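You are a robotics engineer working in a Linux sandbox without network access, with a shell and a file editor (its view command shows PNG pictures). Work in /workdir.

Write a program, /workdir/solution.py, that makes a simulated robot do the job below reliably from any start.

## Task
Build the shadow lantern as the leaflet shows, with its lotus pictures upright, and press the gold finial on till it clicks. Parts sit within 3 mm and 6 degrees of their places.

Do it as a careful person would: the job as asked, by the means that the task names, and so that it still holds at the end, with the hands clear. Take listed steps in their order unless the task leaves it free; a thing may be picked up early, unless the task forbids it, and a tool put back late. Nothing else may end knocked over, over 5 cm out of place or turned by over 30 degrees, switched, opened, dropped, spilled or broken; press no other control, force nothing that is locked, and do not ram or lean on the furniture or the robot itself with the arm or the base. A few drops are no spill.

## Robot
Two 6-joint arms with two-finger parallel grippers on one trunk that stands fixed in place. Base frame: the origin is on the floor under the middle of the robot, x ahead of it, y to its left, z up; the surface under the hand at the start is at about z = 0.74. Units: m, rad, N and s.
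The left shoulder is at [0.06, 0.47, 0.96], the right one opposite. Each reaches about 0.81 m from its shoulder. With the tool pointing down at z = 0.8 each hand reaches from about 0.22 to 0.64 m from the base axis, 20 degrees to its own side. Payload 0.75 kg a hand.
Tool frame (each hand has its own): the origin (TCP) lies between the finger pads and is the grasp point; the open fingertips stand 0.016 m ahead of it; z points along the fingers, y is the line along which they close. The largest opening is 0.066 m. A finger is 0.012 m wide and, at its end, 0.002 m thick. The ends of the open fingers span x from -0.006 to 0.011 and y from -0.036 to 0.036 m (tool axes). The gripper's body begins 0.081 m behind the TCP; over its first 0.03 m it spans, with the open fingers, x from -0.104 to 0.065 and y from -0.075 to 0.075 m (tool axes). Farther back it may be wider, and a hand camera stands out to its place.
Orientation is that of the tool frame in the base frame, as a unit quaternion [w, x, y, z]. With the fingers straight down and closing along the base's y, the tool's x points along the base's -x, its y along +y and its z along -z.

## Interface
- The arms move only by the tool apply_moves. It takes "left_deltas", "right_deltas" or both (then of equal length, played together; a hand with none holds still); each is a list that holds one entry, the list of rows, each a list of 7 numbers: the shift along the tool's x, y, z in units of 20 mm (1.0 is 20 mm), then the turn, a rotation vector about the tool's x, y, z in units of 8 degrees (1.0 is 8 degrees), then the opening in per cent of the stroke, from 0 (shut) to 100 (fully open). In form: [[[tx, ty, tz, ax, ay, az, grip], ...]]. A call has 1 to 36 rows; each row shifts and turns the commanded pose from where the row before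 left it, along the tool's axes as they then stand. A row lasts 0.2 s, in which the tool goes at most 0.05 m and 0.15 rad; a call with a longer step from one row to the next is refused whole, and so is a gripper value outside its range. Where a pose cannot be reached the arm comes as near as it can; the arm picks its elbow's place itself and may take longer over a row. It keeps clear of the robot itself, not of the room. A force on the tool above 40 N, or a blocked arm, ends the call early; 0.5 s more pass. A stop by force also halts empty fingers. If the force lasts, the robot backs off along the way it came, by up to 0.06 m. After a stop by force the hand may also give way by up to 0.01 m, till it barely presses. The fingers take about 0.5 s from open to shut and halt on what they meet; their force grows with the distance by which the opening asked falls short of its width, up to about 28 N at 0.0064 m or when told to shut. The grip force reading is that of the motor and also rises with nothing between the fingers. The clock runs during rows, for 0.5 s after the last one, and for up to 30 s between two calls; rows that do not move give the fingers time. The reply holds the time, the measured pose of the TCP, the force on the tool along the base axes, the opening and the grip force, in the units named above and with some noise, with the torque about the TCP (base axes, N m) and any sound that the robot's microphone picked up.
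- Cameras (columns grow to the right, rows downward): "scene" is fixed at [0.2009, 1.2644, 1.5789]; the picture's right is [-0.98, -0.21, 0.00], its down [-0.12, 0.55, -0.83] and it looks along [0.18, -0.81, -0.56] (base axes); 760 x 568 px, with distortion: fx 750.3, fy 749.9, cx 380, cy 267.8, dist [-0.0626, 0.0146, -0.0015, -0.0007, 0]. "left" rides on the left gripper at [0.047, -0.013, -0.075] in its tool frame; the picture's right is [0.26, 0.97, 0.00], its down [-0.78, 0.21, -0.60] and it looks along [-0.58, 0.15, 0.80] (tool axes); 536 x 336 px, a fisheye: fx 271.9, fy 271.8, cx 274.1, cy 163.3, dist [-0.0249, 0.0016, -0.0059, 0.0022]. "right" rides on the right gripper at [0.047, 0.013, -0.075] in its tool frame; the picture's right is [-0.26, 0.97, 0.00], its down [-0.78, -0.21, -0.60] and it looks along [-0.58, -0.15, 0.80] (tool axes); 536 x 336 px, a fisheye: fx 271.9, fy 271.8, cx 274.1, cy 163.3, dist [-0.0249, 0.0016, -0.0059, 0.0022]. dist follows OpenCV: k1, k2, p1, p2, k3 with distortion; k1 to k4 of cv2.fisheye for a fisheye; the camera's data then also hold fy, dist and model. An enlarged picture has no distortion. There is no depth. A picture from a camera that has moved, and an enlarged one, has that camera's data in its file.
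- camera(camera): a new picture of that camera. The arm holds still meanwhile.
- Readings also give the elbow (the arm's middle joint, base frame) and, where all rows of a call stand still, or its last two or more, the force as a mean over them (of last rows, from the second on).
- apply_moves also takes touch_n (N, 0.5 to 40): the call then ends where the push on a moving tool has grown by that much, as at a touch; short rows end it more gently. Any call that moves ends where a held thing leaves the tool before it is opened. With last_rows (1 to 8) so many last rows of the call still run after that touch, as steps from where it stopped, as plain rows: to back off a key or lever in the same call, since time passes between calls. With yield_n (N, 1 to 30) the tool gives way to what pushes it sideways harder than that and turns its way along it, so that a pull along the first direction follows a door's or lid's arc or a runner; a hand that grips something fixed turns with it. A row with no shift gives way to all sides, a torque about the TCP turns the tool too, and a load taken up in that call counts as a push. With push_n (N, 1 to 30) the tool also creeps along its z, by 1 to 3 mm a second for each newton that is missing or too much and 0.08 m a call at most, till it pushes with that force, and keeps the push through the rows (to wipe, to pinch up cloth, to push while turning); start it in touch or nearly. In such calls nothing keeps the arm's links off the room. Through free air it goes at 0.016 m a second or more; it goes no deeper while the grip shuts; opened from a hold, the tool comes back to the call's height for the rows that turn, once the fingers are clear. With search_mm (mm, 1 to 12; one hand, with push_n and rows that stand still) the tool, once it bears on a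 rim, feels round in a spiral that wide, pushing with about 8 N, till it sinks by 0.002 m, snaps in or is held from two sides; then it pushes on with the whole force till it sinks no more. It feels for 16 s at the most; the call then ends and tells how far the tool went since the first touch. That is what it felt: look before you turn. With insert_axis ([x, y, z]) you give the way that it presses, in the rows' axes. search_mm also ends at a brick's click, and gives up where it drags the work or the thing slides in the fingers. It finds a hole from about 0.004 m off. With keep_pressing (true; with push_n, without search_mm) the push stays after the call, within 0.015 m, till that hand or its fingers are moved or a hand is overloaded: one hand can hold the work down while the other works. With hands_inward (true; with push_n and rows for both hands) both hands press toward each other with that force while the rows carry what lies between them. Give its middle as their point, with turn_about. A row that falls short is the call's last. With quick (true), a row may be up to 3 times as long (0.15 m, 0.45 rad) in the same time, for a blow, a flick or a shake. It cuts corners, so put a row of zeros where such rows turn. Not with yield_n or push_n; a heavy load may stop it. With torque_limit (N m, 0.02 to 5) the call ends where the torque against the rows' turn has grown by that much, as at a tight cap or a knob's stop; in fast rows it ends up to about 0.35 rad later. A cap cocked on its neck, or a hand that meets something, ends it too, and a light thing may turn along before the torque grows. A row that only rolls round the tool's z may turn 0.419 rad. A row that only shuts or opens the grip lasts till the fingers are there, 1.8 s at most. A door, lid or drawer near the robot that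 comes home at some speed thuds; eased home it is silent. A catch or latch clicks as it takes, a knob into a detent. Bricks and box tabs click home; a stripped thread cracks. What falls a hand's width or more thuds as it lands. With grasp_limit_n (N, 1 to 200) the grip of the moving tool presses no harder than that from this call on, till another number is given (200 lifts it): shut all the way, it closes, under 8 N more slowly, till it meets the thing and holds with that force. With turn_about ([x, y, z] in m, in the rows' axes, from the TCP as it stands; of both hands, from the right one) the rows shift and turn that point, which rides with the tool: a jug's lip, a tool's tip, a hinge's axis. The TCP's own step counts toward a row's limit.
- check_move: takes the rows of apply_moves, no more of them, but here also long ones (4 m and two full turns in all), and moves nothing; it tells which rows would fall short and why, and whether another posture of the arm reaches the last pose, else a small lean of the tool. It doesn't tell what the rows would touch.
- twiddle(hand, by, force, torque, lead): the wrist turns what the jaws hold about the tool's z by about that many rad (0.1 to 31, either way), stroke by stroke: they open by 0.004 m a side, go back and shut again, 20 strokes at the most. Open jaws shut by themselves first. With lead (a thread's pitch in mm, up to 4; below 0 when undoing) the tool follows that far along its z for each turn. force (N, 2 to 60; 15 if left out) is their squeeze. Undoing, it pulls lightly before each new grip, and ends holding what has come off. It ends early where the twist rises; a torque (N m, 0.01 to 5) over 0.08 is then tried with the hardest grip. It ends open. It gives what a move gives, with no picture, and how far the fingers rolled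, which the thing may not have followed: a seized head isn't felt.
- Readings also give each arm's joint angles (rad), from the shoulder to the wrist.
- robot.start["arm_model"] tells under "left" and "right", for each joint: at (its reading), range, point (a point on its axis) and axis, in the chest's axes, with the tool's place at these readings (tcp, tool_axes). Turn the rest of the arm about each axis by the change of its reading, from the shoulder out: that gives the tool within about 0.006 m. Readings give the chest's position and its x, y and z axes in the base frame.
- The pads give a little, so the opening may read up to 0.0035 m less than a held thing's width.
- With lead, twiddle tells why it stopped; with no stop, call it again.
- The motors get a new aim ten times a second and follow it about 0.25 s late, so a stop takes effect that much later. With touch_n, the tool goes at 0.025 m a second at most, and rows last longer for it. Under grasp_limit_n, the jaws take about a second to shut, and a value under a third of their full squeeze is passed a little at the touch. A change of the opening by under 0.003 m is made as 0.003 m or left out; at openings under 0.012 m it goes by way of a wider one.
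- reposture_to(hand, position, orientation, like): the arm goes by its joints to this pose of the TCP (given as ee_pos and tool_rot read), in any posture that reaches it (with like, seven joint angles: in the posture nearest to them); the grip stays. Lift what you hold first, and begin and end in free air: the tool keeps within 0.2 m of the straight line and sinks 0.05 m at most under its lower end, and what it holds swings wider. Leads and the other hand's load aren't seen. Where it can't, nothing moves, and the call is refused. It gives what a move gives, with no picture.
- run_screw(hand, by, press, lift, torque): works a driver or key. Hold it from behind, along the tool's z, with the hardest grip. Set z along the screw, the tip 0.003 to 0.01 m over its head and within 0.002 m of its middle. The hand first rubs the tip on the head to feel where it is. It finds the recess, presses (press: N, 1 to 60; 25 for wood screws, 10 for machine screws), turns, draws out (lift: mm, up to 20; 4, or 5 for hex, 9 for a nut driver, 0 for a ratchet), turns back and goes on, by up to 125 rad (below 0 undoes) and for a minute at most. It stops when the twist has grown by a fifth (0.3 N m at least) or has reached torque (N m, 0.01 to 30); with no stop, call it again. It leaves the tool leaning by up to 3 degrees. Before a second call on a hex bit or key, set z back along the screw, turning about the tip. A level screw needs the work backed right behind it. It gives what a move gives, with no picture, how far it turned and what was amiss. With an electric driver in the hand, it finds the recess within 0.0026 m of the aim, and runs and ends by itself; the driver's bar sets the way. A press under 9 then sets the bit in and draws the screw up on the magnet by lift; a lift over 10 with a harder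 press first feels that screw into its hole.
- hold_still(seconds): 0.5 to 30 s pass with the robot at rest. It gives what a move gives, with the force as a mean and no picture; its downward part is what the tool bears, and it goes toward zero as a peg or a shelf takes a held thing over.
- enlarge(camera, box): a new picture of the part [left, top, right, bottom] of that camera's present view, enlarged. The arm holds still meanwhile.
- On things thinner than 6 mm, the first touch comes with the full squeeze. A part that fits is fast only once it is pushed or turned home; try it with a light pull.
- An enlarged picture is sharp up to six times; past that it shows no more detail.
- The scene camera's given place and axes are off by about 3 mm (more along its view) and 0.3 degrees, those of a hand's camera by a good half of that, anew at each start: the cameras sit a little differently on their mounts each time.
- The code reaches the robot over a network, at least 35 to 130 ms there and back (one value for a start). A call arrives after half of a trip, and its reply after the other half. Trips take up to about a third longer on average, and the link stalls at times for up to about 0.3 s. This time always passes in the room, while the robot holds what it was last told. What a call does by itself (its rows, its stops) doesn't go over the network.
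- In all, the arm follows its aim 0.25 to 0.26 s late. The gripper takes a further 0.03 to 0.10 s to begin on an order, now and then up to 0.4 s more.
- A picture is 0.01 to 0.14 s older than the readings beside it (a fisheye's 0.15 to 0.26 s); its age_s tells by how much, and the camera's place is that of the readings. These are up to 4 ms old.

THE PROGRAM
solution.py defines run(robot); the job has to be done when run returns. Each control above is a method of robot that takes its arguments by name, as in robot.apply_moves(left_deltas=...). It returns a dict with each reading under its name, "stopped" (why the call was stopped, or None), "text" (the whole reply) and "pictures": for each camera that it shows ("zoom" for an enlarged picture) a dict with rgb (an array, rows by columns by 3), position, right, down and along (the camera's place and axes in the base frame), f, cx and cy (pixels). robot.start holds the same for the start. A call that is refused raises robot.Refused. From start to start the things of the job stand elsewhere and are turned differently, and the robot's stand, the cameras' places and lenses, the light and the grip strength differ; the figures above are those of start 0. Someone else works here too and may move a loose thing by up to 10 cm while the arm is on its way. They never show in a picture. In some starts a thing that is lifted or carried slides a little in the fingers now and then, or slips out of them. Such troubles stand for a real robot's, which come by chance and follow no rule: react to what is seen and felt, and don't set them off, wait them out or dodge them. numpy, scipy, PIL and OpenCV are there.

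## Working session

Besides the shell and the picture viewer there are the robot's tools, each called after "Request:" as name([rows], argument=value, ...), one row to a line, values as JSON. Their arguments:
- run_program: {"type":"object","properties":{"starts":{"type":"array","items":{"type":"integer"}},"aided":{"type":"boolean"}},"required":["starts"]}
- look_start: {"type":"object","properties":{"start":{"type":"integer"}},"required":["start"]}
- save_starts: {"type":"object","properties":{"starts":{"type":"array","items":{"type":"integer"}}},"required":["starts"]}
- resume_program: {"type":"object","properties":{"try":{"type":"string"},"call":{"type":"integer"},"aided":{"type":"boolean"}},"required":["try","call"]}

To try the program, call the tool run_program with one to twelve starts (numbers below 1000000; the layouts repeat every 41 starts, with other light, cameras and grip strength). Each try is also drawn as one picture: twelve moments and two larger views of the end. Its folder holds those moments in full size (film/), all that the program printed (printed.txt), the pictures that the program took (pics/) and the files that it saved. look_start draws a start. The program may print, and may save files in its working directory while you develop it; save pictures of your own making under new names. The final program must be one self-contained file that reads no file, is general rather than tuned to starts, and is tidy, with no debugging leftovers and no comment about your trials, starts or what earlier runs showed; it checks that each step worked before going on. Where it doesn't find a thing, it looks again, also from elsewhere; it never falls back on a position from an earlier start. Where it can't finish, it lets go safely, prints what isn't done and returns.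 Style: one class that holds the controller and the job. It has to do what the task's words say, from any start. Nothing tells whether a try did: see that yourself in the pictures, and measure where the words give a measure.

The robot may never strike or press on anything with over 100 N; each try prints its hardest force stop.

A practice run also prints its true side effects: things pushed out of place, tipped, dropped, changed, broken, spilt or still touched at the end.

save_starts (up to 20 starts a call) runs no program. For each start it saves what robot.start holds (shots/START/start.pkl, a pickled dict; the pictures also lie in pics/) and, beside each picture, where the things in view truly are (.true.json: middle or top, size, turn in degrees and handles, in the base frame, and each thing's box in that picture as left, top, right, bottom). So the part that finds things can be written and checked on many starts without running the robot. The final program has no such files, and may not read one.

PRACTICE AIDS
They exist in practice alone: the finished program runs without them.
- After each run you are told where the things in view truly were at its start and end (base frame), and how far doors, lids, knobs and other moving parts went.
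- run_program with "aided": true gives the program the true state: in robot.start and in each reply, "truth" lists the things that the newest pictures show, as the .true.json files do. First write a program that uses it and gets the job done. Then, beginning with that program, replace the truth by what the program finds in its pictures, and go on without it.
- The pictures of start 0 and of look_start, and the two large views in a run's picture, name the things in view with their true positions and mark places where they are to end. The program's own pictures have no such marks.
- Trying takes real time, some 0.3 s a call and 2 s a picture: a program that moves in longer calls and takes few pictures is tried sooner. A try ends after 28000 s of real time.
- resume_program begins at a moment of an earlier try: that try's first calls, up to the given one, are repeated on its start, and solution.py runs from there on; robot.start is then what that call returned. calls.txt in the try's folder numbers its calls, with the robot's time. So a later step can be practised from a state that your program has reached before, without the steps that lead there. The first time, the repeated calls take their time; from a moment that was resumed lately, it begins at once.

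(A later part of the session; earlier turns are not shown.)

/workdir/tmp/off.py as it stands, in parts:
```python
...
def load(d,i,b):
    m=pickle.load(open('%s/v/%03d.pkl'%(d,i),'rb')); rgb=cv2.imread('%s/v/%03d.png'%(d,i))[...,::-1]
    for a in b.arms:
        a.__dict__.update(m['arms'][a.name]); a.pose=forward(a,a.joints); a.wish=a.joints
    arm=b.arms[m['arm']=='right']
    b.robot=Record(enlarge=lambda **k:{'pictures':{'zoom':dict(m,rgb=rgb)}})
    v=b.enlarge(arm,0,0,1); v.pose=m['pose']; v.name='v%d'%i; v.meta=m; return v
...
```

```bash
cd /workdir; cat src/f_plan.py src/g_job.py
```

```text
    # Planning. Costs are infinite where a thing cannot be done.

    def hold_costs(self, arm, part, pose, tools, mouth=0.0, extra=()):
        """The cost of holding a part that is at a pose with the tool at each of some poses, reached from above."""
        flat = tools.reshape(-1, 4, 4)
        lifts = np.outer([0, 0.1, 0.4, 1], headroom(flat, part.shape, pose, mouth))
        postures = solve(arm, shift(z=lifts) @ flat)
        costs = strain(postures).max(0) + np.ptp(postures[..., 3], axis=0) ** 2 + 0.4 * (1 + flat[:, Z, Z])
        costs += 5 * np.abs(flat[:, Z, Y])
        costs[costs > 8] = np.inf
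        usable = np.isfinite(costs)
        _, fore, tool = links(arm, postures[:, usable].reshape(-1, 6))
        hand, obstacles = gripper(part.kind.thickness, opening(part.kind, 3)), [*self.obstacles(part), *extra]
        gaps = np.minimum(clearance(hand, tool, obstacles, 0.012), clearance(FOREARM, fore, obstacles) - 0.015)
        gaps = gaps.reshape(4, -1).min(0)
        costs[usable] += np.where(gaps > MM, 3 * ramp(gaps, 0.012, 0) ** 3, np.inf)
        return costs.reshape(tools.shape[:-2])

    def widest(self, part, tool):
        """The opening that leaves the most slack round a part without coming too near to anything else."""
        widths = [opening(part.kind, slack) for slack in (8, 7, 6, 5, 4, 3)]
        gaps = [clearance(fingers(width, width), tool[None], self.obstacles(part), 3 * MM)[0] for width in widths]
        return widths[np.argmax(np.round(gaps, 4))]

    def seating(self, arm, part, holds, seat):
        """For each hold, the least cost of putting the part on a seat, and the pose of the tool as it lets go."""
        drops = shift(z=np.array(part.kind.drops) * MM)
        tools = ((drops @ world(seat))[:, None] @ part.kind.turns).reshape(-1, 1, 4, 4) @ holds
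        costs = self.hold_costs(arm, part, world(seat), tools, seat.mouth)
        costs += 0.4 * np.arange(len(drops)).repeat(len(part.kind.turns))[:, None]
        return costs.min(0), tools[costs.argmin(0), range(len(holds))]

    def via_hand(self, giver, part, holds, costs, seat):
        """The best way to pass a part to the other hand in the air."""
        taker, kind = self.other(giver), part.kind
        ends = np.tile(self.seating(taker, part, kind.grasps, seat)[0], len(kind.turns))
        takes = (kind.turns[:, None] @ kind.grasps).reshape(-1, 4, 4)[np.isfinite(ends)]
        backs = shift(z=np.array([0, -0.025, -0.05]))
        approaches = takes @ backs[:, None]
        taking = strain(solve(taker, MEETINGS[:, None, None] @ approaches)).max(1) + ends[np.isfinite(ends)]
        obstacles = LOOSE_THINGS + self.obstacles(part)
        taking[clearance(part.shape, MEETINGS, obstacles) < 0.025] = np.inf
        hand, ways = gripper(kind.thickness, opening(kind, 8)), []
        for k in [k for k in np.argsort(costs)[:25] if np.isfinite(costs[k]) and len(takes)]:
            gaps = clearance(hand, approaches.reshape(-1, 4, 4), [body("giver", hand, holds[k])]).reshape(3, -1).min(0)
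            giving = strain(solve(giver, MEETINGS[:, None] @ holds[k] @ backs)).max(1)
            totals = costs[k] + giving[:, None] + taking + np.where(gaps > 0.01, -30 * gaps, np.inf)
            ways += [(totals[m].min(), k, m, totals[m].argmin()) for m in np.argsort(totals.min(1))[:10]]
        for cost, k, m, t in [way for way in sorted(ways)[:60] if np.isfinite(way[0])]:
            _, fore, tool = links(giver, solve(giver, MEETINGS[[m]] @ holds[k]))
            _, other_fore, other_tool = links(taker, solve(taker, MEETINGS[[m]] @ takes[t]))
            gaps = [clearance(hand, tool, obstacles + [body("taker", FOREARM, other_fore[0])]),
                    clearance(hand, other_tool, obstacles + [body("giver", FOREARM, fore[0])]),
                    clearance(FOREARM, np.vstack([fore, other_fore]), obstacles)]
            if np.hstack(gaps).min() > 0.025:
                return Record(cost=cost + 2, arm=giver, hold=k, seat=None, tool=tool[0], take=takes[t])
        return Record(cost=np.inf)

    def free_spots(self, part):
        """Poses in which a part can stand or lie on a flat, free piece of the table or of a board."""
        rotations = stances((0, 90)) if part.shape.radius < 0.03 else stances([0])
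        poses = np.array([resting(part.shape, rotation, x, y, self.floor)
                          for x, y in product(np.arange(0.26, 0.56, 0.04), np.arange(-0.3, 0.42, 0.04))
                          if np.ptp(self.floor(around([x, y, 0], part.shape.radius))) == 0
                          for rotation in rotations])
        others = [thing for thing in self.things if thing is not part and thing.shape is not BOARD]
        return poses[clearance(part.shape, poses, others, 0.04) > 0.035]

    def via_table(self, giver, part, holds, costs, seat):
        """The best way to put a part down on the table and take it anew."""
        kind, spots = part.kind, self.free_spots(part)
        later = [] if seat.ready else [body("lantern", LANTERN, self.base.pose)]

        def rough(arm, grasps, costs):
            usable = np.isfinite(costs)
            tools = spots[:, None, None] @ (kind.turns[::2, None] @ grasps[usable])
            slopes = np.where(tools[..., Z, Z] < -0.6, 1 + tools[..., Z, Z], np.inf)
            return (strain(solve(arm, tools)) + slopes + costs[usable]).min((1, 2), initial=np.inf)

        ends = [self.seating(arm, part, kind.grasps, seat)[0] for arm in self.arms]
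        guesses = rough(giver, holds, costs) + np.min([rough(arm, kind.grasps, end) for arm, end in zip(self.arms, ends)], 0)
        guesses += 3 * ramp(clearance(part.shape, spots, later, 0.12), 0.12, 0.05)
        ways = [Record(cost=np.inf)]
        while len(ways) < 9 and np.isfinite(guesses).any():
            spot = spots[guesses.argmin()]
            guesses[(length((spots - spot)[:, :3, 3]) < 0.06) & (length((spots - spot)[:, :3, Z]) < 0.7)] = np.inf
            stand = Record(name="stand", pose=spot, parent=None, mouth=0.0)
            firsts, tools = self.seating(giver, part, holds, stand)
            second = min((self.hold_costs(arm, part, spot, spot @ kind.turns[:, None] @ kind.grasps, 0, later) + end).min()
                         for arm, end in zip(self.arms, ends))
            k = (costs + firsts).argmin()
            ways.append(Record(cost=costs[k] + firsts[k] + second + 2, arm=giver, hold=k, seat=stand, tool=tools[k]))
        return min(ways, key=lambda way: way.cost)

    def plan(self, part, seat, starts):
        """The best way to a seat from some starts, each an arm with holds on the part and their costs."""
        ways = [Record(cost=np.inf)]
        for arm, holds, costs in starts if seat.ready else ():
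            ends, tools = self.seating(arm, part, holds, seat)
            k = (costs + ends).argmin()
            ways.append(Record(cost=costs[k] + ends[k], arm=arm, hold=k, seat=seat, tool=tools[k]))
        if min(way.cost for way in ways) > 4.5:
            relay = self.via_hand if part.kind.slender else self.via_table
            ways += [relay(arm, part, holds, costs, seat) for arm, holds, costs in starts if np.isfinite(costs).any()]
        best = min(ways, key=lambda way: way.cost)
        if not np.isfinite(best.cost):
            raise RuntimeError(f"there is no way to bring the {part.name} to its place")
        return best

    def way_out(self, part):
        """How far a part has to rise to be clear of all that stands close round it."""
        rises = np.arange(0, 0.15, 0.01)
        gaps = clearance(part.shape, shift(z=rises) @ world(part), self.obstacles(part))
        return rises[gaps < 4 * MM].max(initial=0)

    def plan_pick(self, part, seat):
        """The arm and the pose of its tool with which to pick up a part."""
        tools = (world(part) @ part.kind.turns)[:, None] @ part.kind.grasps
        costs = {arm.name: self.hold_costs(arm, part, world(part), tools, self.way_out(part)) for arm in self.arms}
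        way = self.plan(part, seat, [(arm, part.kind.grasps, costs[arm.name].min(0)) for arm in self.arms])
        return way.arm, tools[costs[way.arm.name][:, way.hold].argmin(), way.hold]

    def will_be_hemmed_in(self, part):
        """Whether the finished lantern would make it much harder to pick up a part."""
        tools = (world(part) @ part.kind.turns)[:, None] @ part.kind.grasps
        now, later = (min(self.hold_costs(arm, part, world(part), tools, 0, extra).min() for arm in self.arms)
                      for extra in ([], [body("lantern", LANTERN, self.base.pose)]))
        return later > max(now + 0.5, 2)

    # Handling the parts.

    def forget(self, part):
        """Notes that a part is no longer where it was thought to be."""
        attach(part, None)
        if part in self.things:
            self.things.remove(part)

    def search(self, part):
        """Finds a lost part: in its rack, near the place where it was last, or anywhere on the table."""
        if part.parent is not None:
            self.relocate(part.parent)
            if self.examine(part, leaning(part.pose), 0.012):
                return
        centre = np.append(middle(part)[:2], TABLE)
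        self.keep_out = LOOSE_THINGS + [body("trace", part.shape, world(part))] * (part in self.things)
        self.forget(part)
        arm = self.nearest(centre)
        self.park(self.other(arm))
        views = self.look_round(arm, around(centre, 0.08), around(centre, 0.17), 0.33, (0, 35), 3, [])
        if not self.find(part, views):
            self.take_stock()
        self.keep_out = LOOSE_THINGS

    def still_there(self, arm, part):
        """A last look at a part from just above it."""
        view = self.snap(arm, outline(part, 0.01))
        return (edge_points(view, part, self.things).telling.sum() < 60
                or self.locate([view], [part], [part.pose], 0.003, spread(0.7, 0.3, 0.3, 0.5)) > 0.35)

    def pick(self, part, seat):
        """Picks up a resting part by a grasp that suits the rest of its way."""
        arm, tool = self.plan_pick(part, seat)
        self.park(self.other(arm))
        hold = inverse(world(part)) @ tool
        lift = shift(z=headroom(tool, part.shape, world(part), self.way_out(part)))
        self.reach(arm, solve(arm, lift @ tool))
        self.open_fingers(arm, self.widest(part, tool))
        self.glide(arm, above(tool, clear_of(tool, outline(part)[:, Z].max() + 0.01)), 0.015, pause=3)
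        if not self.still_there(arm, part):
            raise RuntimeError(f"the {part.name} has been moved")
        tool = world(part) @ hold
        self.settle(arm, above(tool, clear_of(tool, outline(part)[:, Z].max())), arm.pose)
        self.glide(arm, above(tool, 0.01), pause=0)
        self.settle(arm, tool, above(tool, 0.01))
        self.grip(arm, part)
        self.glide(arm, shift(z=0.02) @ tool, pause=0)
        self.glide(arm, lift @ tool, 0.015, pause=0)

    def fit_load(self, views, part, carriers):
        """Fits a load, which may have slid in the fingers, and what carries its seat to some views, the last of
        them from the hand that holds it; tells whether they were seen clearly."""
        before = [(node, node.pose) for node in [part, *carriers]]
        free = [(part, np.array([3 * MM, MM, 3 * MM, 1.5 * DEGREE, 4 * DEGREE, 1.5 * DEGREE]))]
        for carrier in carriers[:1]:
            free.append((carrier, spread(2, 0.01, 0.001, 1.5) if carrier is self.base else spread(1.5, 0.7, 0.4, 1.5)))
            self.locate(views, carriers, yawed(carrier.pose, 0, 0, 1) + yawed(carrier.pose, -3, 3, 6), 0.008, free[1][1])
            fit(views[:-1], carriers, [(view, spread(1, 1, 0.2, 0.2)) for view in views[:-1]], self.things)
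        for most, radius in (20, 0.012), (100, 0.03):
            pivots = turn(Y, np.array(sorted(range(-most, most + 1, 4), key=abs)) * DEGREE)
            if self.locate(views, [part], pivots @ before[0][1], radius, free[0][1], 4) > 0.6:
                break
        free += [(view, spread(1, 1, 0.2, 0.2)) for view in views[:-1]] + [(views[-1], spread(0.3, 0.3, 0.08, 0.08))]
        fit(views, [part, *carriers], free, self.things, (2 * MM, 1.2 * MM, 0.8 * MM, 0.8 * MM))
        if all(agreement(views, things, self.things) > 0.45 for things in ([part], carriers) if things):
            return True
        for node, pose in before:
            node.pose = pose
        return False

    def sight_load(self, arm, seat, count):
        """Looks at the load and its seat with both hands, the free one from so many new sides."""
        part, watcher = arm.load, self.other(arm)
        carriers = [seat.parent] if seat and seat.parent else []
        carriers += [thing for thing in self.things if thing.shape is POST and thing.parent in carriers]
        focus = np.vstack([outline(part), outline(part)[::2]])
        if carriers:
            mouth = apply(shift(z=seat.mouth) @ world(seat), around(np.zeros(3), min(part.shape.radius, 0.055)))
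            ground = apply(world(carriers[0]), around(np.array([0, 0, 0.028]), 0.04 + 0.4 * part.shape.radius))
            focus = np.vstack([focus, mouth, mouth, ground])
        frame = np.vstack([focus + 0.012 * side for side in np.vstack([np.eye(3), -np.eye(3)])])
        views = self.look_round(watcher, focus, frame, 0.12 + 0.7 * np.ptp(focus, axis=0).max(), (45, 85), count,
                                [part, *carriers], arm.pose[:3, Y])
        return self.fit_load([*(views or [self.snap(watcher, frame)]), self.snap(arm, frame)], part, carriers)

    def hand_over(self, giver, way):
        """Passes the load to the other hand in the air."""
        part, taker = giver.load, self.other(giver)
        self.park(taker)
        self.reach(giver, solve(giver, way.tool))
        if not self.sight_load(giver, None, 2):
            raise RuntimeError(f"the {part.name} was not seen clearly")
        self.reach(taker, solve(taker, world(part) @ way.take @ shift(z=-0.05)))
        self.open_fingers(taker, opening(part.kind, 8))
        self.glide(taker, world(part) @ way.take @ shift(z=-0.012), 0.01, pause=0)
        self.settle(taker, world(part) @ way.take, world(part) @ way.take @ shift(z=-0.012))
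        self.grip(taker, part)
        self.release(giver)
        self.glide(giver, giver.pose @ shift(z=-0.05), 0.01, pause=0)
        self.park(giver)

    def place(self, arm, way):
        """Puts the load on a seat and lets go of it."""
        part, seat = arm.load, way.seat
        spot = inverse(world(seat)) @ way.tool @ part.pose
        drop = spot[Z, 3] if seat.parent else 0
        spot[:3, 3] = 0

        def tool(height=0.0):
            return shift(z=height) @ world(seat) @ spot @ inverse(part.pose)

        def seen_at(height, count):
            held = part.pose
            seen = self.sight_load(arm, seat, count)
            miss = difference(world(part), shift(z=height) @ world(seat) @ spot)
            part.pose = held
            return seen and length(miss[:2]) < 3.5 * MM and miss[Z] < 4 * MM and length(miss[3:5]) < 4 * DEGREE

        def goes_down(height, step):
            arrived = self.lower(arm, tool(height), step)
            return self.clicked or arrived and (seen_at(height, 0) or seen_at(height, 2))

        self.clicked = False
        lift = headroom(tool(), part.shape, world(seat), seat.mouth)
        self.park(self.other(arm))
        self.reach(arm, solve(arm, tool(lift)))
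        arm.reserved = solve(arm, tool(np.array([0, lift / 2, lift])))
        clicks = part.shape is FINIAL and seat.parent
        stages = [(max(drop + bool(clicks) * 4 * MM, seat.mouth - 0.028), 0.006)] + [(drop, 0.012)] * (seat.mouth > 0.03)
        for _ in range(5):
            hover = tool(seat.mouth + 0.017)
            self.glide(arm, hover, 0.008)
            if not self.sight_load(arm, seat, 2):
                raise RuntimeError(f"the {part.name} was not seen clearly")
            if length(difference(tool(seat.mouth + 0.017), hover) / spread(6, 6, 4, 4)) < 1:
                self.settle(arm, tool(seat.mouth + 0.005), tool(seat.mouth + 0.017), part.pose[:3, 3], 2)
                if all(goes_down(*stage) for stage in stages):
                    break
        else:
            raise RuntimeError(f"the {part.name} does not go into its place")
        if clicks:
            self.press(arm, tool())
        top = tool(lift)
        self.release(arm)
        part.pose = world(seat) @ spot
        self.glide(arm, shift(z=0.02) @ forward(arm, arm.wish), pause=0)
        self.glide(arm, top, 0.015, pause=2)
        arm.reserved = []

    def press(self, arm, tool):
        """Presses the load straight down, harder and harder, till it clicks."""
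        goal = solve(arm, tool)
        for force in range(4, 33, 4):
            if not self.clicked:
                self.follow(arm, [goal + yielding(arm, goal, arm.load.pose[:3, 3], np.array([0, 0, -force]))], pause=2)
        self.follow(arm, [goal], pause=2)
        if not self.clicked:
            raise RuntimeError(f"the {arm.load.name} does not click")

    def check_seat(self, part, seat):
        """Looks whether a part sits in its place, from new sides if in doubt, and makes it a piece of the lantern."""
        part.pose, part.parent = seat.pose, seat.parent
        if part not in self.things:
            self.things.append(part)
        frame, centre = outline(part, 0.04), shift(*part.shape.centre)
        for first in True, False:
            if first:
                views = [self.snap(arm, frame) for arm in self.arms]
            else:
                arm = self.nearest(middle(part))
                self.park(self.other(arm))
                views = self.look_round(arm, outline(part), frame, 0.17 + part.shape.radius, (20, 70), 3, [part])
            fit(views, [seat.parent], [(view, spread(1.5, 1.5, 0.3, 0.3)) for view in views], self.things)
            score = self.locate(views, [part], [seat.pose], 0.006, spread(1.5, 2.5, 2, 2), 1)
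            seen, part.pose = part.pose, seat.pose
            miss = difference(seen @ centre, seat.pose @ centre)
            if score > 0.45 and length(miss[:3]) < 3 * MM and length(miss[3:5]) < 5 * DEGREE:
                part.pose, seat.part = seen if part.shape is ROOF else seat.pose, part
                return True
        attach(part, None)
        return False

    def recover(self):
        """After a mishap, notes what has left the fingers, lifts both hands clear and looks where the base is."""
        for arm in self.arms:
            arm.reserved = []
            self.follow(arm, [], pause=3)
            if arm.load and not self.holds(arm, arm.load):
                self.forget(arm.load)
                arm.load = None
            if not arm.load and not arm.grip:
                self.open_fingers(arm, min(arm.width + 0.012, STROKE) / MM)
            postures = solve(arm, shift(z=np.arange(0, 0.16, 0.01)) @ forward(arm, arm.wish))
            postures = postures[np.isfinite(strain(postures))]
            if len(postures):
                self.follow(arm, postures[:np.minimum(self.room(arm, postures), 0.02).argmax() + 1])
            if arm.stopped:
                self.synchronise(arm)
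        self.relocate(self.base)

    def advance(self, part, seat):
        """Takes a part one step nearer to its seat; tells whether it has arrived."""
        if part.parent not in self.arms:
            over_seat = seat.ready and length((middle(part) - middle(seat))[:2]) < 0.02
            if over_seat and (self.clicked or part.shape is not FINIAL) and self.check_seat(part, seat):
                return True
            if part not in self.things or not self.examine(part, leaning(part.pose), 0.009):
                self.search(part)
            self.pick(part, seat)
        arm = part.parent
        way = self.plan(part, seat, [(arm, inverse(part.pose)[None], np.zeros(1))])
        if way.seat is None:
            self.hand_over(arm, way)
        else:
            self.place(arm, way)
        return not seat.ready

    def install(self, seat):
        """Brings a part to a seat, going on from the state of things after each mishap."""
        placed = [other.part for other in self.seats]
        part = min((part for part in self.parts if part.kind is seat.kind and part not in placed),
                   key=lambda part: length(middle(part) - self.nearest(middle(part)).shoulder))
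        troubled = False
        for _ in range(9):
            try:
                if troubled:
                    self.recover()
                troubled = False
                if self.advance(part, seat):
                    return
            except RuntimeError as mishap:
                print(f"Trying again, since {mishap}.")
                troubled = True
        raise LookupError(f"the {part.name} could not be put in its place")

    def build(self):
        """Fills the seats in the leaflet's order; of equal ones, that farthest from the arms comes first."""
        def rank(seat):
            point = world(seat)[:3, 3]
            return list(KINDS).index(seat.name), -length(point - self.nearest(point).shoulder)

        roof, top = self.seats[-2:]
        for seat in sorted(self.seats, key=rank):
            if seat.name == "post" and self.will_be_hemmed_in(self.parts[-1]):
                self.install(top)
            if seat is top and not top.ready:
                top.parent, top.pose, top.ready = roof.part, inverse(roof.pose) @ top.pose, True
            if not seat.part:
                self.install(seat)

    def run(self):
        for arm in self.arms:
            self.synchronise(arm)
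        self.calibrate()
        self.take_stock()
        self.build()
        for arm in self.arms:
            self.park(arm)


def run(robot):
    LanternBuilder(robot).run()
```

```bash
cd /workdir; cat tmp/t2.py; cat dev/hooks.py; cat tmp/ed.py; cat tmp/sum.sh; cat tmp/w.sh; nproc; free -g
```

```text
from fake import *
def diag(b,part,seat):
    tools=(world(part)@part.kind.turns)[:,None]@part.kind.grasps; K=len(part.kind.grasps)
    print('  ',part.name,(middle(part)*1e3).round(),'axis',part.pose[:3,2].round(2).tolist(),'near',[(t.name,round(clearance(part.shape,part.pose[None],[t],.1)[0]*1e3)) for t in b.things if t is not part and clearance(part.shape,part.pose[None],[t],.1)[0]<.07])
    for arm in b.arms:
        c=b.hold_costs(arm,part,world(part),tools); e=b.seating(arm,part,part.kind.grasps,seat)[0]
        flat=tools.reshape(-1,4,4); ok=np.isfinite(strain(solve(arm,flat))); hand=gripper(part.kind.thickness,opening(part.kind,3))
        g=clearance(hand,flat,b.obstacles(part),.012)
        print('    ',arm.name,'reach',ok.sum(),'clear',(g>MM).sum(),'both',(ok&(g>MM)).sum(),'best gap %.1f'%(g[ok].max(initial=-1)*1e3),'pick',c.min(0).round(1).tolist() if K<20 else np.isfinite(c).sum(),'seat',e.round(1).tolist() if K<20 else np.isfinite(e).sum())
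def pp(o,s,part,seat):
    try: return o(s,part,seat)
    except RuntimeError: diag(s,part,seat); raise
w('plan_pick',pp)
def vant(o,s,*a,**k): return False
B.look_round=lambda s,*a:[0]; B.sight_load=lambda *a:True
def reach(o,s,arm,q): s.follow(arm,[q])
w('reach',reach)
from multiprocessing import Pool
for h,s in Pool(2).imap(one,[int(k) for k in sys.argv[1:]] or list(TR)):
    t=' '.join(s).split('|')[1:]; print(h,*[x.replace('  ',' ') for x in t if any(y[1:2] in('t','T') or y[:3] in('HIT','LIM') or (y[0] in 'LR' and float(y.lstrip('LRht'))>4) for y in x.split()[1:])],sep='|',flush=True)
"""Development logging, wrapped round lantern.py without changing it."""
import functools, pickle, time, traceback, os
import numpy as np, cv2
import lantern as L
from lantern import world
np.set_printoptions(precision=1,suppress=True,linewidth=220)
LOG=open('log.txt' if '/runs/' in os.getcwd() else '/workdir/tmp/log.txt','a',buffering=1); T0=time.time(); DEPTH=[0]; STATE={'calls':0,'views':0,'robot_s':0}
def log(*a): print('%5.0f #%-3d'%(time.time()-T0,STATE['calls'])+' '*DEPTH[0],*a,file=LOG)
def brief(x):
    if isinstance(x,L.Record): return getattr(x,'name','rec')
    if isinstance(x,np.ndarray):
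        if x.shape==(4,4): return 'T%s'%np.round(x[:3,3]*1e3,1)
        return str(np.round(x,2).tolist()) if x.size<=6 else 'a%s'%(x.shape,)
    if isinstance(x,(list,tuple)): return '['+','.join(map(brief,x))+']' if len(x)<5 else 'list%d'%len(x)
    if isinstance(x,dict): return 'dict'
    if isinstance(x,float): return '%.3g'%x
    return str(x)[:40]
def wrap(name,after=None,enter=False):
    f=getattr(L.LanternBuilder,name,None)
    if f is None: return
    @functools.wraps(f)
    def g(self,*a,**k):
        t=time.process_time()
        if enter: log('>',name,*map(brief,a))
        DEPTH[0]+=1
        try: r=f(self,*a,**k)
        except Exception as e:
            DEPTH[0]-=1; log('!',name,type(e).__name__,e); raise
        DEPTH[0]-=1
        extra=after(self,r,*a,**k) if after else ''
        if extra is not None: log(name,*([] if enter else map(brief,a[:2])),'->',brief(r),extra,'cpu %.1f'%(time.process_time()-t) if time.process_time()-t>.5 else '')
        return r
    setattr(L.LanternBuilder,name,g)
SEEN={}
def watch(truth):
    for t in truth:
        if t['name']=='lantern base' or 'board' in t['name'] or 'leaflet' in t['name']:
            c=np.array(t['centre']); p=SEEN.setdefault(t['name'],(c,t['yaw']))
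            if np.abs(c-p[0]).max()>.0035 or abs(t['yaw']-p[1])>2.5: log('MOVED',t['name'],(c-p[0])*1e3,t['yaw']-p[1]); SEEN[t['name']]=(c,t['yaw'])
class Spy:
    def __init__(s,robot): s.robot=robot; s.start=robot.start; s.Refused=robot.Refused; s.truth=robot.start.get('truth')
    def __getattr__(s,n):
        def f(**k):
            t=time.time(); r=getattr(s.robot,n)(**k); STATE['calls']+=1; STATE['robot_s']+=time.time()-t
            s.clock=r.get('clock',getattr(s,'clock',0))
            if r.get('truth'): s.truth=r['truth']; watch(r['truth'])
            if n=='enlarge': s.picture=r['pictures']['zoom']; s.box=k['box']
            odd=[l for l in r['text'].split('\n') if not l.startswith(('clock','left','right','chest','stops so far'))]
            if n not in('enlarge','camera') and (odd or r['stopped']): log('TEXT',n,r['stopped'],' | '.join(odd)[:600])
            return r
        return f
def light(t): return (t.name,L.world(t),None if t.parent is None else t.parent.name)
def after_snap(self,v,arm,*a):
    i=STATE['views']; STATE['views']+=1; v.name='v%d'%i; p=self.robot.picture
    os.makedirs('v',exist_ok=True); cv2.imwrite('v/%03d.png'%i,p['rgb'][...,::-1])
    pickle.dump(dict(f=p['f'],cx=p['cx'],cy=p['cy'],pose=v.pose,arm=arm.name,call=STATE['calls'],truth=self.robot.truth,things=[light(t) for t in self.things],
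        arms={a.name:dict(joints=a.joints,width=a.width,offsets=a.offsets,mount=a.mount,footing=a.footing) for a in self.arms}),open('v/%03d.pkl'%i,'wb'))
    return 'f %.0f'%p['f']
def after_follow(self,r,arm,path,*a,**k):
    MOVES.append((arm.name,arm.aim,arm.joints-arm.offsets,arm.rising,arm.offsets,np.array(path)[-6:],arm.load and arm.load.name,np.array(self.reply[arm.name+'_contact_force'])))
    e=L.difference(arm.pose,L.forward(arm,arm.wish))*1e3
    return 'dq %s e %s w %.1f F %s'%((arm.joints-arm.wish)*1e3*(2*arm.rising-1),e[:3],arm.width*1e3,np.array(self.reply[arm.name+'_contact_force']))+' '+''.join('-+'[i] for i in arm.rising)
MOVES=[]
def after_adjust(self,r,s):
    pickle.dump((s,[a.given.mount for a in self.arms],self.base.pose,self.robot.start.get('truth')),open('sight.pkl','wb'))
    return 'base %s yaw %.1f '%(self.base.pose[:3,3]*1e3,np.degrees(np.arctan2(*self.base.pose[[1,0],0])))+' '.join('%s %s %s'%(a.offsets*1e3,L.difference(a.mount,a.given.mount)*1e3,L.difference(a.footing,a.given.footing)*1e3) for a in self.arms)
def after_calibrate(self,r):
    b=[t for t in self.robot.truth or [] if t['name']=='lantern base']
    save(self)
    return 'TRUE %s'%[(t['centre'],t['yaw']) for t in b]
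wrap('enlarge',after_snap); wrap('follow',after_follow); wrap('adjust',after_adjust); wrap('calibrate',after_calibrate,True)
wrap('synchronise',lambda s,r,a:'aim-read %s'%((a.aim-a.joints+a.offsets)*1e3))
wrap('route',lambda s,r,*a,**k:None if r and len(r)==1 else '')
for n in('vantage','locate'): wrap(n)
wrap('overview',lambda s,r:'',True)
def pose_text(T): return '%s ax%s'%(np.round(T[:3,3]*1e3,1),np.round(np.degrees(T[:2,2]),1))
def true_text(self,part):
    c=L.middle(part); ts=[t for t in self.robot.truth or [] if part.name[:-2] in t['name'] and 'board' not in t['name']]
    if not ts: return ''
    t=min(ts,key=lambda t:L.length(t['centre']-c)); return 'mine-true %s tilt %d'%((c-t['centre'])*1e3,t['tilt'])
def seated_text(self,part):
    T=self.robot.truth or []; b=[t for t in T if t['name']=='lantern base']; c=L.middle(part); ts=[t for t in T if part.name[:-2] in t['name'] and 'board' not in t['name']]
    if not b or not ts: return ''
    t=min(ts,key=lambda t:L.length(t['centre']-c)); return 'TRUEREL%s'%((np.array(t['centre'])-[*b[0]['centre'][:2],.74])@L.turn(2,np.radians(b[0]['yaw']))[:3,:3]*1e3)
def overlay(v,things,scene):
    im=v.image[...,::-1].copy()
    for e in L.matches([v],things,scene,L.MM):
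        ok=(e.weights>.3)&(np.abs(e.offsets)<np.maximum(1,.4*L.MM*e.scale))
        for p,o,t in zip(e.pixels,ok,e.telling): cv2.circle(im,tuple(np.round(p*8).astype(int).tolist()),8,((0,255,0) if o else (255,0,255)) if t else ((255,255,0) if o else (128,0,128)),-1,cv2.LINE_AA,3)
    return im
_agree=L.agreement
def agreement(views,things,scene):
    r=_agree(views,things,scene); who=__import__('sys')._getframe(1).f_code.co_name
    if who not in('locate','find_board'): log(' agree',things[0].name,'%.2f'%r,[v.name for v in views])
    if who!='find_board':
        os.makedirs('o',exist_ok=True); key=(views[-1].name,things[0].name,who)
        if r>BEST.get(key,-1):
            BEST[key]=r; cv2.imwrite('o/%s_%s_%s.jpg'%(views[-1].name,things[0].name.replace(' ',''),who),np.hstack([overlay(v,things,scene) for v in views[:4]]))
    return r
BEST={}; L.agreement=agreement
def way_text(s,w,*a): return 'cost %.1f %s %s tool z %s'%(w.cost,w.arm.name,'hand' if w.seat is None else w.seat.name,np.round(w.tool[:3,2],2).tolist())
wrap('plan',way_text)
wrap('examine',lambda s,r,part,*a:pose_text(world(part))+' '+true_text(s,part))
wrap('relocate',lambda s,r,t:pose_text(t.pose)+' yaw %.1f'%np.degrees(np.arctan2(*t.pose[[1,0],0]))); wrap('gather_sightings')
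wrap('find_board',lambda s,r,v,k,*a:str([(t.name,pose_text(t.pose)) for t in s.things if t.name==k+' board'])); wrap('find_leaflet',lambda s,r,*a:s.things[-1].name+pose_text(s.things[-1].pose)); wrap('still_there'); wrap('lower'); wrap('will_be_hemmed_in')
wrap('grip',lambda s,r,arm,part:'w %.1f '%(arm.width*1e3)+pose_text(part.pose))
wrap('release',lambda s,r,arm:'w %.1f '%(arm.width*1e3))
def after_sight(s,r,arm,seat,*a):
    t='inhand '+pose_text(arm.load.pose)
    if seat: t+=' rel '+pose_text(L.inverse(L.world(seat))@L.world(arm.load))+' base '+pose_text(s.base.pose)[:20]+' yaw %.2f'%np.degrees(np.arctan2(*s.base.pose[[1,0],0]))
    return t+' '+true_text(s,arm.load)
wrap('sight_load',after_sight)
wrap('wiggle',lambda s,r,arm:'push %.1f'%arm.push); wrap('settle',lambda s,r,arm,tool,tol,point=np.zeros(3),*a:'miss %s'%((L.apply(arm.pose,point)-L.apply(tool,point))[0]*1e3))
wrap('check_seat',lambda s,r,part,seat:'%s %s'%(seated_text(s,part),true_text(s,part)))
for n in('pick','place','hand_over','press','recover','search'): wrap(n,lambda *a:None,True)
wrap('take_stock',lambda s,r:save(s) or '',True); wrap('install',lambda s,r,seat:save(s) or '',True)
_print=print
L.print=lambda *a:(log('PRINT',*a),_print(*a))
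def run(robot,job=None):
    import glob
    spy=Spy(robot); clock=robot.start['clock']; go=job or L.LanternBuilder.run
    if clock>0:
        f=min(sorted(glob.glob('/workdir/runs/*_start%s/ck/*_*.pkl'%os.getcwd().split('start')[-1]))[::-1],key=lambda f:abs(float(f.split('_')[-1][:-4])-clock)); log('clock',clock); b=restore(f,spy); log('resumed',f); go=job or resumed
    else: b=L.LanternBuilder(spy)
    try: go(b)
    except Exception: log(traceback.format_exc()); print(traceback.format_exc()[-300:])
    pickle.dump(MOVES,open('moves.pkl','wb'))
    log('END',STATE,'cpu %.0f'%time.process_time(),'rss',__import__('resource').getrusage(0).ru_maxrss//1000)
def resumed(b):
    if any(p not in b.things and p.pose is None for p in b.parts): b.take_stock()
    b.build()
    for a in b.arms: b.park(a)

# checkpoints
def shared():
    m={}
    for k,v in vars(L).items():
        if isinstance(v,L.Record): m[k]=v
        elif isinstance(v,list) and v and isinstance(v[0],L.Record): m.update({'%s/%d'%(k,i):x for i,x in enumerate(v)})
        elif k=='KINDS': m.update({'K/'+n:x for n,x in v.items()})
    return m
def save(b,label=''):
    ids={id(v):k for k,v in shared().items()}
    class P(pickle.Pickler):
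        def persistent_id(s,o): return ids.get(id(o))
    os.makedirs('ck',exist_ok=True)
    d={k:v for k,v in vars(b).items() if k not in('robot','reply')}; d['reply']={k:v for k,v in b.reply.items() if k!='pictures'}
    P(open('ck/%d_%.1f.pkl'%(STATE['calls'],b.robot.clock),'wb')).dump((d,dict(STATE),b.robot.truth)); log('CHECKPOINT',label)
def restore(f,robot):
    m=shared()
    class U(pickle.Unpickler):
        def persistent_load(s,k): return m[k]
    d,st,tr=U(open(f,'rb')).load(); b=L.LanternBuilder.__new__(L.LanternBuilder); b.__dict__.update(d); b.robot=robot
    for a in b.arms:
        pass
    STATE.update(st); robot.truth=tr
    return b
def sub(f,a,b,n=1):
    import glob
    f=glob.glob('/workdir/src/%s_*.py'%f)[0] if len(f)==1 else '/workdir/'+f
    s=open(f).read(); assert s.count(a)==n,(f,a,s.count(a)); open(f,'w').write(s.replace(a,b))
def cut(f,a,b,new):
    import glob
    f=glob.glob('/workdir/src/%s_*.py'%f)[0] if len(f)==1 else '/workdir/'+f
    s=open(f).read(); assert s.count(a)==1,(f,a,s.count(a)); i=s.index(a); j=len(s) if b is None else s.index(b,i+1); open(f,'w').write(s[:i]+new+s[j:])
def add(f,new):
    import glob
    open(glob.glob('/workdir/src/%s_*.py'%f)[0],'a').write(new)
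#!/bin/sh
# sum.sh RUN : short summary of each start's log
for d in /workdir/runs/$1_start*; do echo "== $(basename $d)"; grep -E "PRINT|Error|END|TEXT|MOVED|check_seat" $d/log.txt | grep -v -E "  ! |None stops so far|raise |^Lookup" | awk '/check_seat/{printf "%s%s ",substr($4,1,2),($0~/ True /)?"":"-BAD@"$2; next}{printf "\n%s\n",substr($0,1,150)}' | grep -v '^$'; done
#!/bin/sh
# w.sh RUN_startS FROM TO [all] : window of a log
if [ -z "$4" ]; then F="follow|enlarge|vantage|route|adjust"; else F="zzzz"; fi
awk -v a=$2 -v b=$3 '{n=substr($2,2)+0} n>=a && n<=b' /workdir/runs/$1/log.txt | grep -v -E "$F" | cut -c7-200
2
               total        used        free      shared  buff/cache   available
Mem:               3           0           3           0           0           3
Swap:              0           0           0
```

```bash
cd /workdir; cat tmp/fake.py; python3 - <<'E'
import pickle
T=pickle.load(open('/workdir/tmp/truths.pkl','rb'))
print(type(T)); 
for k in (14,15,18,19):
    print(k)
    for t in T[k]: print('  ',{a:b for a,b in t.items() if a not in ('box',)})
E
```

```text
from off import *
import traceback
TR=pickle.load(open('/workdir/tmp/truths.pkl','rb'))
B=LanternBuilder
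def setup(k):
    b=builder(); T=TR[k]; P=list(b.parts); b.things=[]; b.keep_out=LOOSE_THINGS
    for t in T:
        R=turn(Z,np.radians(t['yaw']))@turn(X,np.radians(t['tilt'])); n=t['name']
        def put(x): x.pose=shift(*t['centre'])@R@shift(*-x.shape.centre); b.things.append(x)
        if n=='lantern base': put(b.base); b.base.pose[2,3]=TABLE
        elif 'board' in n:
            x=body(n[8:],BOARD,shift(*t['centre'][:2],TABLE)@R); b.things+=[x,body(n[8:13]+' rack',POST_RACK if 'post' in n else PANEL_RACK,parent=x)]
        elif 'leaflet' not in n:
            p=[p for p in P if p.name[:-2] in n]
            if p: put(p[0]); P.remove(p[0])
    for p in P: b.parts.remove(p); b.seats.remove([s for s in b.seats if s.kind is p.kind][0])
    b.things.append(body('leaflet',LEAFLET,shift(b.base.pose[0,3]+.24,b.base.pose[1,3],TABLE)@turn(Z,-np.pi/2)))
    for a in b.arms: a.joints=a.wish=a.aim=HOME; a.pose=forward(a,HOME); a.width=.066; a.push=0
    b.reply={'text':'click'}; b.rows=0; b.say=[]
    return b
def follow(s,arm,path,pause=1,**o):
    s.rows+=len(path)+pause+2.5
    if len(path)>1:
        Q=np.array(path); _,fore,tool=links(arm,Q); ign=[arm]+[p for p in s.parts if p.parent is None and p is s.cur]+([s.cur] if s.cur.parent in s.arms else [])
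        g=clearance(s.bodies(arm)[2].shape,tool,s.obstacles(*ign)+s.bodies(s.other(arm))).min()
        if g<0.0005: s.say.append('HIT%.0f(%s)'%(g*1e3,sys._getframe(2).f_code.co_name))
        if not np.isfinite(strain(Q)).all(): s.say.append('LIMIT(%s)'%sys._getframe(2).f_code.co_name)
    if len(path): arm.joints=arm.wish=arm.aim=np.array(path[-1]); arm.pose=forward(arm,arm.joints)
    arm.width=arm.grip*STROKE/100 if arm.grip else s.cur.kind.thickness*MM
B.follow=follow; B.snap=lambda s,a,p:Record(name='v'); B.locate=lambda *a,**k:1; L.fit=lambda *a,**k:0; L.agreement=lambda *a:1; B.still_there=lambda *a:True; B.press=lambda s,*a:setattr(s,'clicked',True); B.fit_load=lambda *a:True
def w(n,f):
    o=getattr(B,n)
    def g(s,*a,**k): return f(o,s,*a,**k)
    setattr(B,n,g)
def pick(o,s,part,*a): s.cur=part; s.say.append('| '+part.name[:5]); return o(s,part,*a)
w('pick',pick)
def plan(o,s,part,seat,starts):
    r=o(s,part,seat,starts)
    if len(starts)==1 or 1: s.say.append('%s%s%.1f'%(r.arm.name[0].upper(),'' if r.seat is seat else 'h' if r.seat is None else 't',r.cost)) if len(starts)>1 or part.parent else 0
    return r
w('plan',plan)
def van(o,s,*a,**k):
    r=o(s,*a,**k)
    if not r: s.say.append('NOVIEW')
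    return r
w('vantage',van)
def rec(o,s): raise LookupError(str(sys.exc_info()[1]))
w('recover',rec); L.print=lambda *a:0
def one(k):
    t=time.process_time(); b=setup(k); ok='ok'
    try: b.build()
    except LookupError as e: ok='FAIL '+str(e)
    except Exception: ok=traceback.format_exc()
    return '%d %s %.0fs cpu%.0f'%(k,ok,b.rows*.2,time.process_time()-t),b.say
if __name__=='__main__':
    from multiprocessing import Pool
    ks=[int(a) for a in sys.argv[2:]] or list(TR)
    for h,s in Pool(2).imap(one,ks):
        print(h,' '.join(s if sys.argv[1]=='v' else [x for x in s if x[:3] in('HIT','LIM','NOV')]+(s[-4:] if 'ok' not in h else [])),flush=True)
<class 'dict'>
14
   {'name': 'lantern base', 'centre': [0.408, 0.057, 0.799], 'size': [0.156, 0.156, 0.118], 'yaw': -88.0, 'tilt': 0, 'foot_top_z': [0.74, 0.858]}
   {'name': 'lantern post', 'centre': [0.444, 0.391, 0.827], 'size': [0.016, 0.016, 0.155], 'yaw': -93.0, 'tilt': 0, 'foot_top_z': [0.75, 0.905]}
   {'name': 'lantern post', 'centre': [0.441, 0.331, 0.827], 'size': [0.016, 0.016, 0.155], 'yaw': -93.0, 'tilt': 0, 'foot_top_z': [0.75, 0.905]}
   {'name': 'lantern post', 'centre': [0.438, 0.271, 0.827], 'size': [0.016, 0.016, 0.155], 'yaw': -93.0, 'tilt': 0, 'foot_top_z': [0.75, 0.905]}
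   {'name': 'lantern post', 'centre': [0.436, 0.211, 0.827], 'size': [0.016, 0.016, 0.155], 'yaw': -93.0, 'tilt': 0, 'foot_top_z': [0.75, 0.905]}
   {'name': 'lantern roof', 'centre': [0.294, 0.446, 0.776], 'size': [0.148, 0.148, 0.053], 'yaw': -41.0, 'tilt': 5, 'foot_top_z': [0.74, 0.812]}
   {'name': 'lotus panel', 'centre': [0.394, -0.173, 0.809], 'size': [0.101, 0.004, 0.118], 'yaw': -96.0, 'tilt': 2, 'foot_top_z': [0.75, 0.868]}
   {'name': 'lotus panel', 'centre': [0.379, -0.304, 0.809], 'size': [0.101, 0.004, 0.118], 'yaw': -96.0, 'tilt': 2, 'foot_top_z': [0.75, 0.868]}
   {'name': 'lotus panel', 'centre': [0.464, -0.18, 0.809], 'size': [0.101, 0.004, 0.118], 'yaw': -96.0, 'tilt': 2, 'foot_top_z': [0.75, 0.868]}
   {'name': 'lotus panel', 'centre': [0.449, -0.312, 0.809], 'size': [0.101, 0.004, 0.118], 'yaw': -96.0, 'tilt': 2, 'foot_top_z': [0.75, 0.868]}
   {'name': 'battery tea light', 'centre': [0.221, 0.026, 0.764], 'size': [0.03, 0.03, 0.047], 'yaw': -30.0, 'tilt': 0, 'foot_top_z': [0.74, 0.787]}
   {'name': 'battery tea light', 'centre': [0.223, -0.37, 0.764], 'size': [0.03, 0.03, 0.047], 'yaw': -20.0, 'tilt': 0, 'foot_top_z': [0.74, 0.787]}
   {'name': 'shadow drum', 'centre': [0.22, -0.141, 0.778], 'size': [0.058, 0.058, 0.056], 'yaw': -25.0, 'tilt': 0, 'foot_top_z': [0.75, 0.806]}
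   {'name': 'lantern finial', 'centre': [0.202, -0.055, 0.751], 'size': [0.022, 0.022, 0.034], 'yaw': -149.0, 'tilt': 90, 'foot_top_z': [0.736, 0.766]}
   {'name': 'lantern post board', 'centre': [0.335, 0.306, 0.753], 'size': [0.26, 0.3, 0.026], 'yaw': -93.0, 'tilt': 0, 'foot_top_z': [0.74, 0.766]}
   {'name': 'lantern panel board', 'centre': [0.344, -0.233, 0.753], 'size': [0.26, 0.3, 0.026], 'yaw': -96.0, 'tilt': 0, 'foot_top_z': [0.74, 0.766]}
15
   {'name': 'lantern base', 'centre': [0.5, 0.085, 0.799], 'size': [0.156, 0.156, 0.118], 'yaw': -72.0, 'tilt': 0, 'foot_top_z': [0.74, 0.858]}
   {'name': 'lantern post', 'centre': [0.557, 0.429, 0.827], 'size': [0.016, 0.016, 0.155], 'yaw': -96.0, 'tilt': 0, 'foot_top_z': [0.75, 0.905]}
   {'name': 'lantern post', 'centre': [0.551, 0.369, 0.827], 'size': [0.016, 0.016, 0.155], 'yaw': -96.0, 'tilt': 0, 'foot_top_z': [0.75, 0.905]}
   {'name': 'lantern post', 'centre': [0.546, 0.309, 0.827], 'size': [0.016, 0.016, 0.155], 'yaw': -96.0, 'tilt': 0, 'foot_top_z': [0.75, 0.905]}
   {'name': 'lantern post', 'centre': [0.54, 0.25, 0.827], 'size': [0.016, 0.016, 0.155], 'yaw': -96.0, 'tilt': 0, 'foot_top_z': [0.75, 0.905]}
   {'name': 'lantern roof', 'centre': [0.441, 0.435, 0.776], 'size': [0.148, 0.148, 0.053], 'yaw': 7.0, 'tilt': 0, 'foot_top_z': [0.75, 0.803]}
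   {'name': 'lotus panel', 'centre': [0.473, -0.139, 0.809], 'size': [0.101, 0.004, 0.118], 'yaw': -87.0, 'tilt': 2, 'foot_top_z': [0.75, 0.868]}
   {'name': 'lotus panel', 'centre': [0.481, -0.271, 0.809], 'size': [0.101, 0.004, 0.118], 'yaw': -87.0, 'tilt': 2, 'foot_top_z': [0.75, 0.868]}
   {'name': 'lotus panel', 'centre': [0.543, -0.135, 0.809], 'size': [0.101, 0.004, 0.118], 'yaw': -87.0, 'tilt': 2, 'foot_top_z': [0.75, 0.868]}
   {'name': 'lotus panel', 'centre': [0.551, -0.266, 0.809], 'size': [0.101, 0.004, 0.118], 'yaw': -87.0, 'tilt': 2, 'foot_top_z': [0.75, 0.868]}
   {'name': 'battery tea light', 'centre': [0.627, -0.201, 0.755], 'size': [0.03, 0.03, 0.047], 'yaw': -90.0, 'tilt': 90, 'foot_top_z': [0.734, 0.776]}
   {'name': 'battery tea light', 'centre': [0.346, -0.385, 0.755], 'size': [0.03, 0.03, 0.047], 'yaw': 9.0, 'tilt': 90, 'foot_top_z': [0.734, 0.776]}
   {'name': 'shadow drum', 'centre': [0.38, -0.169, 0.778], 'size': [0.058, 0.058, 0.056], 'yaw': -69.0, 'tilt': 0, 'foot_top_z': [0.75, 0.806]}
   {'name': 'lantern finial', 'centre': [0.32, 0.131, 0.751], 'size': [0.022, 0.022, 0.034], 'yaw': -109.0, 'tilt': 90, 'foot_top_z': [0.736, 0.766]}
   {'name': 'lantern panel board', 'centre': [0.434, -0.207, 0.753], 'size': [0.26, 0.3, 0.026], 'yaw': -87.0, 'tilt': 0, 'foot_top_z': [0.74, 0.766]}
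   {'name': 'lantern post board', 'centre': [0.444, 0.35, 0.753], 'size': [0.26, 0.3, 0.026], 'yaw': -96.0, 'tilt': 0, 'foot_top_z': [0.74, 0.766]}
18
   {'name': 'lantern base', 'centre': [0.453, 0.118, 0.799], 'size': [0.156, 0.156, 0.118], 'yaw': -74.0, 'tilt': 0, 'foot_top_z': [0.74, 0.858]}
   {'name': 'lantern post', 'centre': [0.547, 0.499, 0.827], 'size': [0.016, 0.016, 0.155], 'yaw': -89.0, 'tilt': 0, 'foot_top_z': [0.75, 0.905]}
   {'name': 'lantern post', 'centre': [0.547, 0.439, 0.827], 'size': [0.016, 0.016, 0.155], 'yaw': -89.0, 'tilt': 0, 'foot_top_z': [0.75, 0.905]}
   {'name': 'lantern post', 'centre': [0.548, 0.379, 0.827], 'size': [0.016, 0.016, 0.155], 'yaw': -89.0, 'tilt': 0, 'foot_top_z': [0.75, 0.905]}
   {'name': 'lantern post', 'centre': [0.549, 0.319, 0.827], 'size': [0.016, 0.016, 0.155], 'yaw': -89.0, 'tilt': 0, 'foot_top_z': [0.75, 0.905]}
   {'name': 'lantern roof', 'centre': [0.401, 0.392, 0.776], 'size': [0.148, 0.148, 0.053], 'yaw': 170.0, 'tilt': 0, 'foot_top_z': [0.75, 0.803]}
   {'name': 'lotus panel', 'centre': [0.466, -0.092, 0.809], 'size': [0.101, 0.004, 0.118], 'yaw': -86.0, 'tilt': 2, 'foot_top_z': [0.75, 0.868]}
   {'name': 'lotus panel', 'centre': [0.475, -0.223, 0.809], 'size': [0.101, 0.004, 0.118], 'yaw': -86.0, 'tilt': 2, 'foot_top_z': [0.75, 0.868]}
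   {'name': 'lotus panel', 'centre': [0.536, -0.087, 0.809], 'size': [0.101, 0.004, 0.118], 'yaw': -86.0, 'tilt': 2, 'foot_top_z': [0.75, 0.868]}
   {'name': 'lotus panel', 'centre': [0.545, -0.219, 0.809], 'size': [0.101, 0.004, 0.118], 'yaw': -86.0, 'tilt': 2, 'foot_top_z': [0.75, 0.868]}
   {'name': 'battery tea light', 'centre': [0.32, 0.023, 0.764], 'size': [0.03, 0.03, 0.047], 'yaw': -112.0, 'tilt': 0, 'foot_top_z': [0.74, 0.787]}
   {'name': 'battery tea light', 'centre': [0.628, -0.113, 0.764], 'size': [0.03, 0.03, 0.047], 'yaw': -4.0, 'tilt': 0, 'foot_top_z': [0.74, 0.787]}
   {'name': 'shadow drum', 'centre': [0.352, -0.24, 0.778], 'size': [0.058, 0.058, 0.056], 'yaw': 91.0, 'tilt': 0, 'foot_top_z': [0.75, 0.806]}
   {'name': 'lantern finial', 'centre': [0.495, 0.556, 0.751], 'size': [0.022, 0.022, 0.034], 'yaw': 149.0, 'tilt': 90, 'foot_top_z': [0.738, 0.764]}
   {'name': 'lantern panel board', 'centre': [0.427, -0.16, 0.753], 'size': [0.26, 0.3, 0.026], 'yaw': -86.0, 'tilt': 0, 'foot_top_z': [0.74, 0.766]}
   {'name': 'lantern post board', 'centre': [0.443, 0.408, 0.753], 'size': [0.26, 0.3, 0.026], 'yaw': -89.0, 'tilt': 0, 'foot_top_z': [0.74, 0.766]}
19
   {'name': 'lantern base', 'centre': [0.361, 0.024, 0.799], 'size': [0.156, 0.156, 0.118], 'yaw': -96.0, 'tilt': 0, 'foot_top_z': [0.74, 0.858]}
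   {'name': 'lantern post', 'centre': [0.462, 0.405, 0.827], 'size': [0.016, 0.016, 0.155], 'yaw': -93.0, 'tilt': 0, 'foot_top_z': [0.75, 0.905]}
   {'name': 'lantern post', 'centre': [0.459, 0.345, 0.827], 'size': [0.016, 0.016, 0.155], 'yaw': -93.0, 'tilt': 0, 'foot_top_z': [0.75, 0.905]}
   {'name': 'lantern post', 'centre': [0.456, 0.285, 0.827], 'size': [0.016, 0.016, 0.155], 'yaw': -93.0, 'tilt': 0, 'foot_top_z': [0.75, 0.905]}
   {'name': 'lantern post', 'centre': [0.453, 0.225, 0.827], 'size': [0.016, 0.016, 0.155], 'yaw': -93.0, 'tilt': 0, 'foot_top_z': [0.75, 0.905]}
   {'name': 'lantern roof', 'centre': [0.3, 0.468, 0.775], 'size': [0.148, 0.148, 0.053], 'yaw': 10.0, 'tilt': 6, 'foot_top_z': [0.74, 0.81]}
   {'name': 'lotus panel', 'centre': [0.395, -0.155, 0.809], 'size': [0.101, 0.004, 0.118], 'yaw': -88.0, 'tilt': 2, 'foot_top_z': [0.75, 0.868]}
   {'name': 'lotus panel', 'centre': [0.398, -0.287, 0.809], 'size': [0.101, 0.004, 0.118], 'yaw': -88.0, 'tilt': 2, 'foot_top_z': [0.75, 0.868]}
   {'name': 'lotus panel', 'centre': [0.465, -0.153, 0.809], 'size': [0.101, 0.004, 0.118], 'yaw': -88.0, 'tilt': 2, 'foot_top_z': [0.75, 0.868]}
   {'name': 'lotus panel', 'centre': [0.468, -0.285, 0.809], 'size': [0.101, 0.004, 0.118], 'yaw': -88.0, 'tilt': 2, 'foot_top_z': [0.75, 0.868]}
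   {'name': 'battery tea light', 'centre': [0.259, -0.409, 0.764], 'size': [0.03, 0.03, 0.047], 'yaw': -176.0, 'tilt': 0, 'foot_top_z': [0.74, 0.787]}
   {'name': 'battery tea light', 'centre': [0.522, -0.305, 0.764], 'size': [0.03, 0.03, 0.047], 'yaw': 175.0, 'tilt': 0, 'foot_top_z': [0.74, 0.787]}
   {'name': 'shadow drum', 'centre': [0.343, -0.132, 0.778], 'size': [0.058, 0.058, 0.056], 'yaw': 89.0, 'tilt': 0, 'foot_top_z': [0.75, 0.806]}
   {'name': 'lantern finial', 'centre': [0.356, 0.175, 0.753], 'size': [0.022, 0.022, 0.034], 'yaw': -82.0, 'tilt': 113, 'foot_top_z': [0.733, 0.772]}
   {'name': 'lantern panel board', 'centre': [0.353, -0.222, 0.753], 'size': [0.26, 0.3, 0.026], 'yaw': -88.0, 'tilt': 0, 'foot_top_z': [0.74, 0.766]}
   {'name': 'lantern post board', 'centre': [0.353, 0.32, 0.753], 'size': [0.26, 0.3, 0.026], 'yaw': -93.0, 'tilt': 0, 'foot_top_z': [0.74, 0.766]}
```

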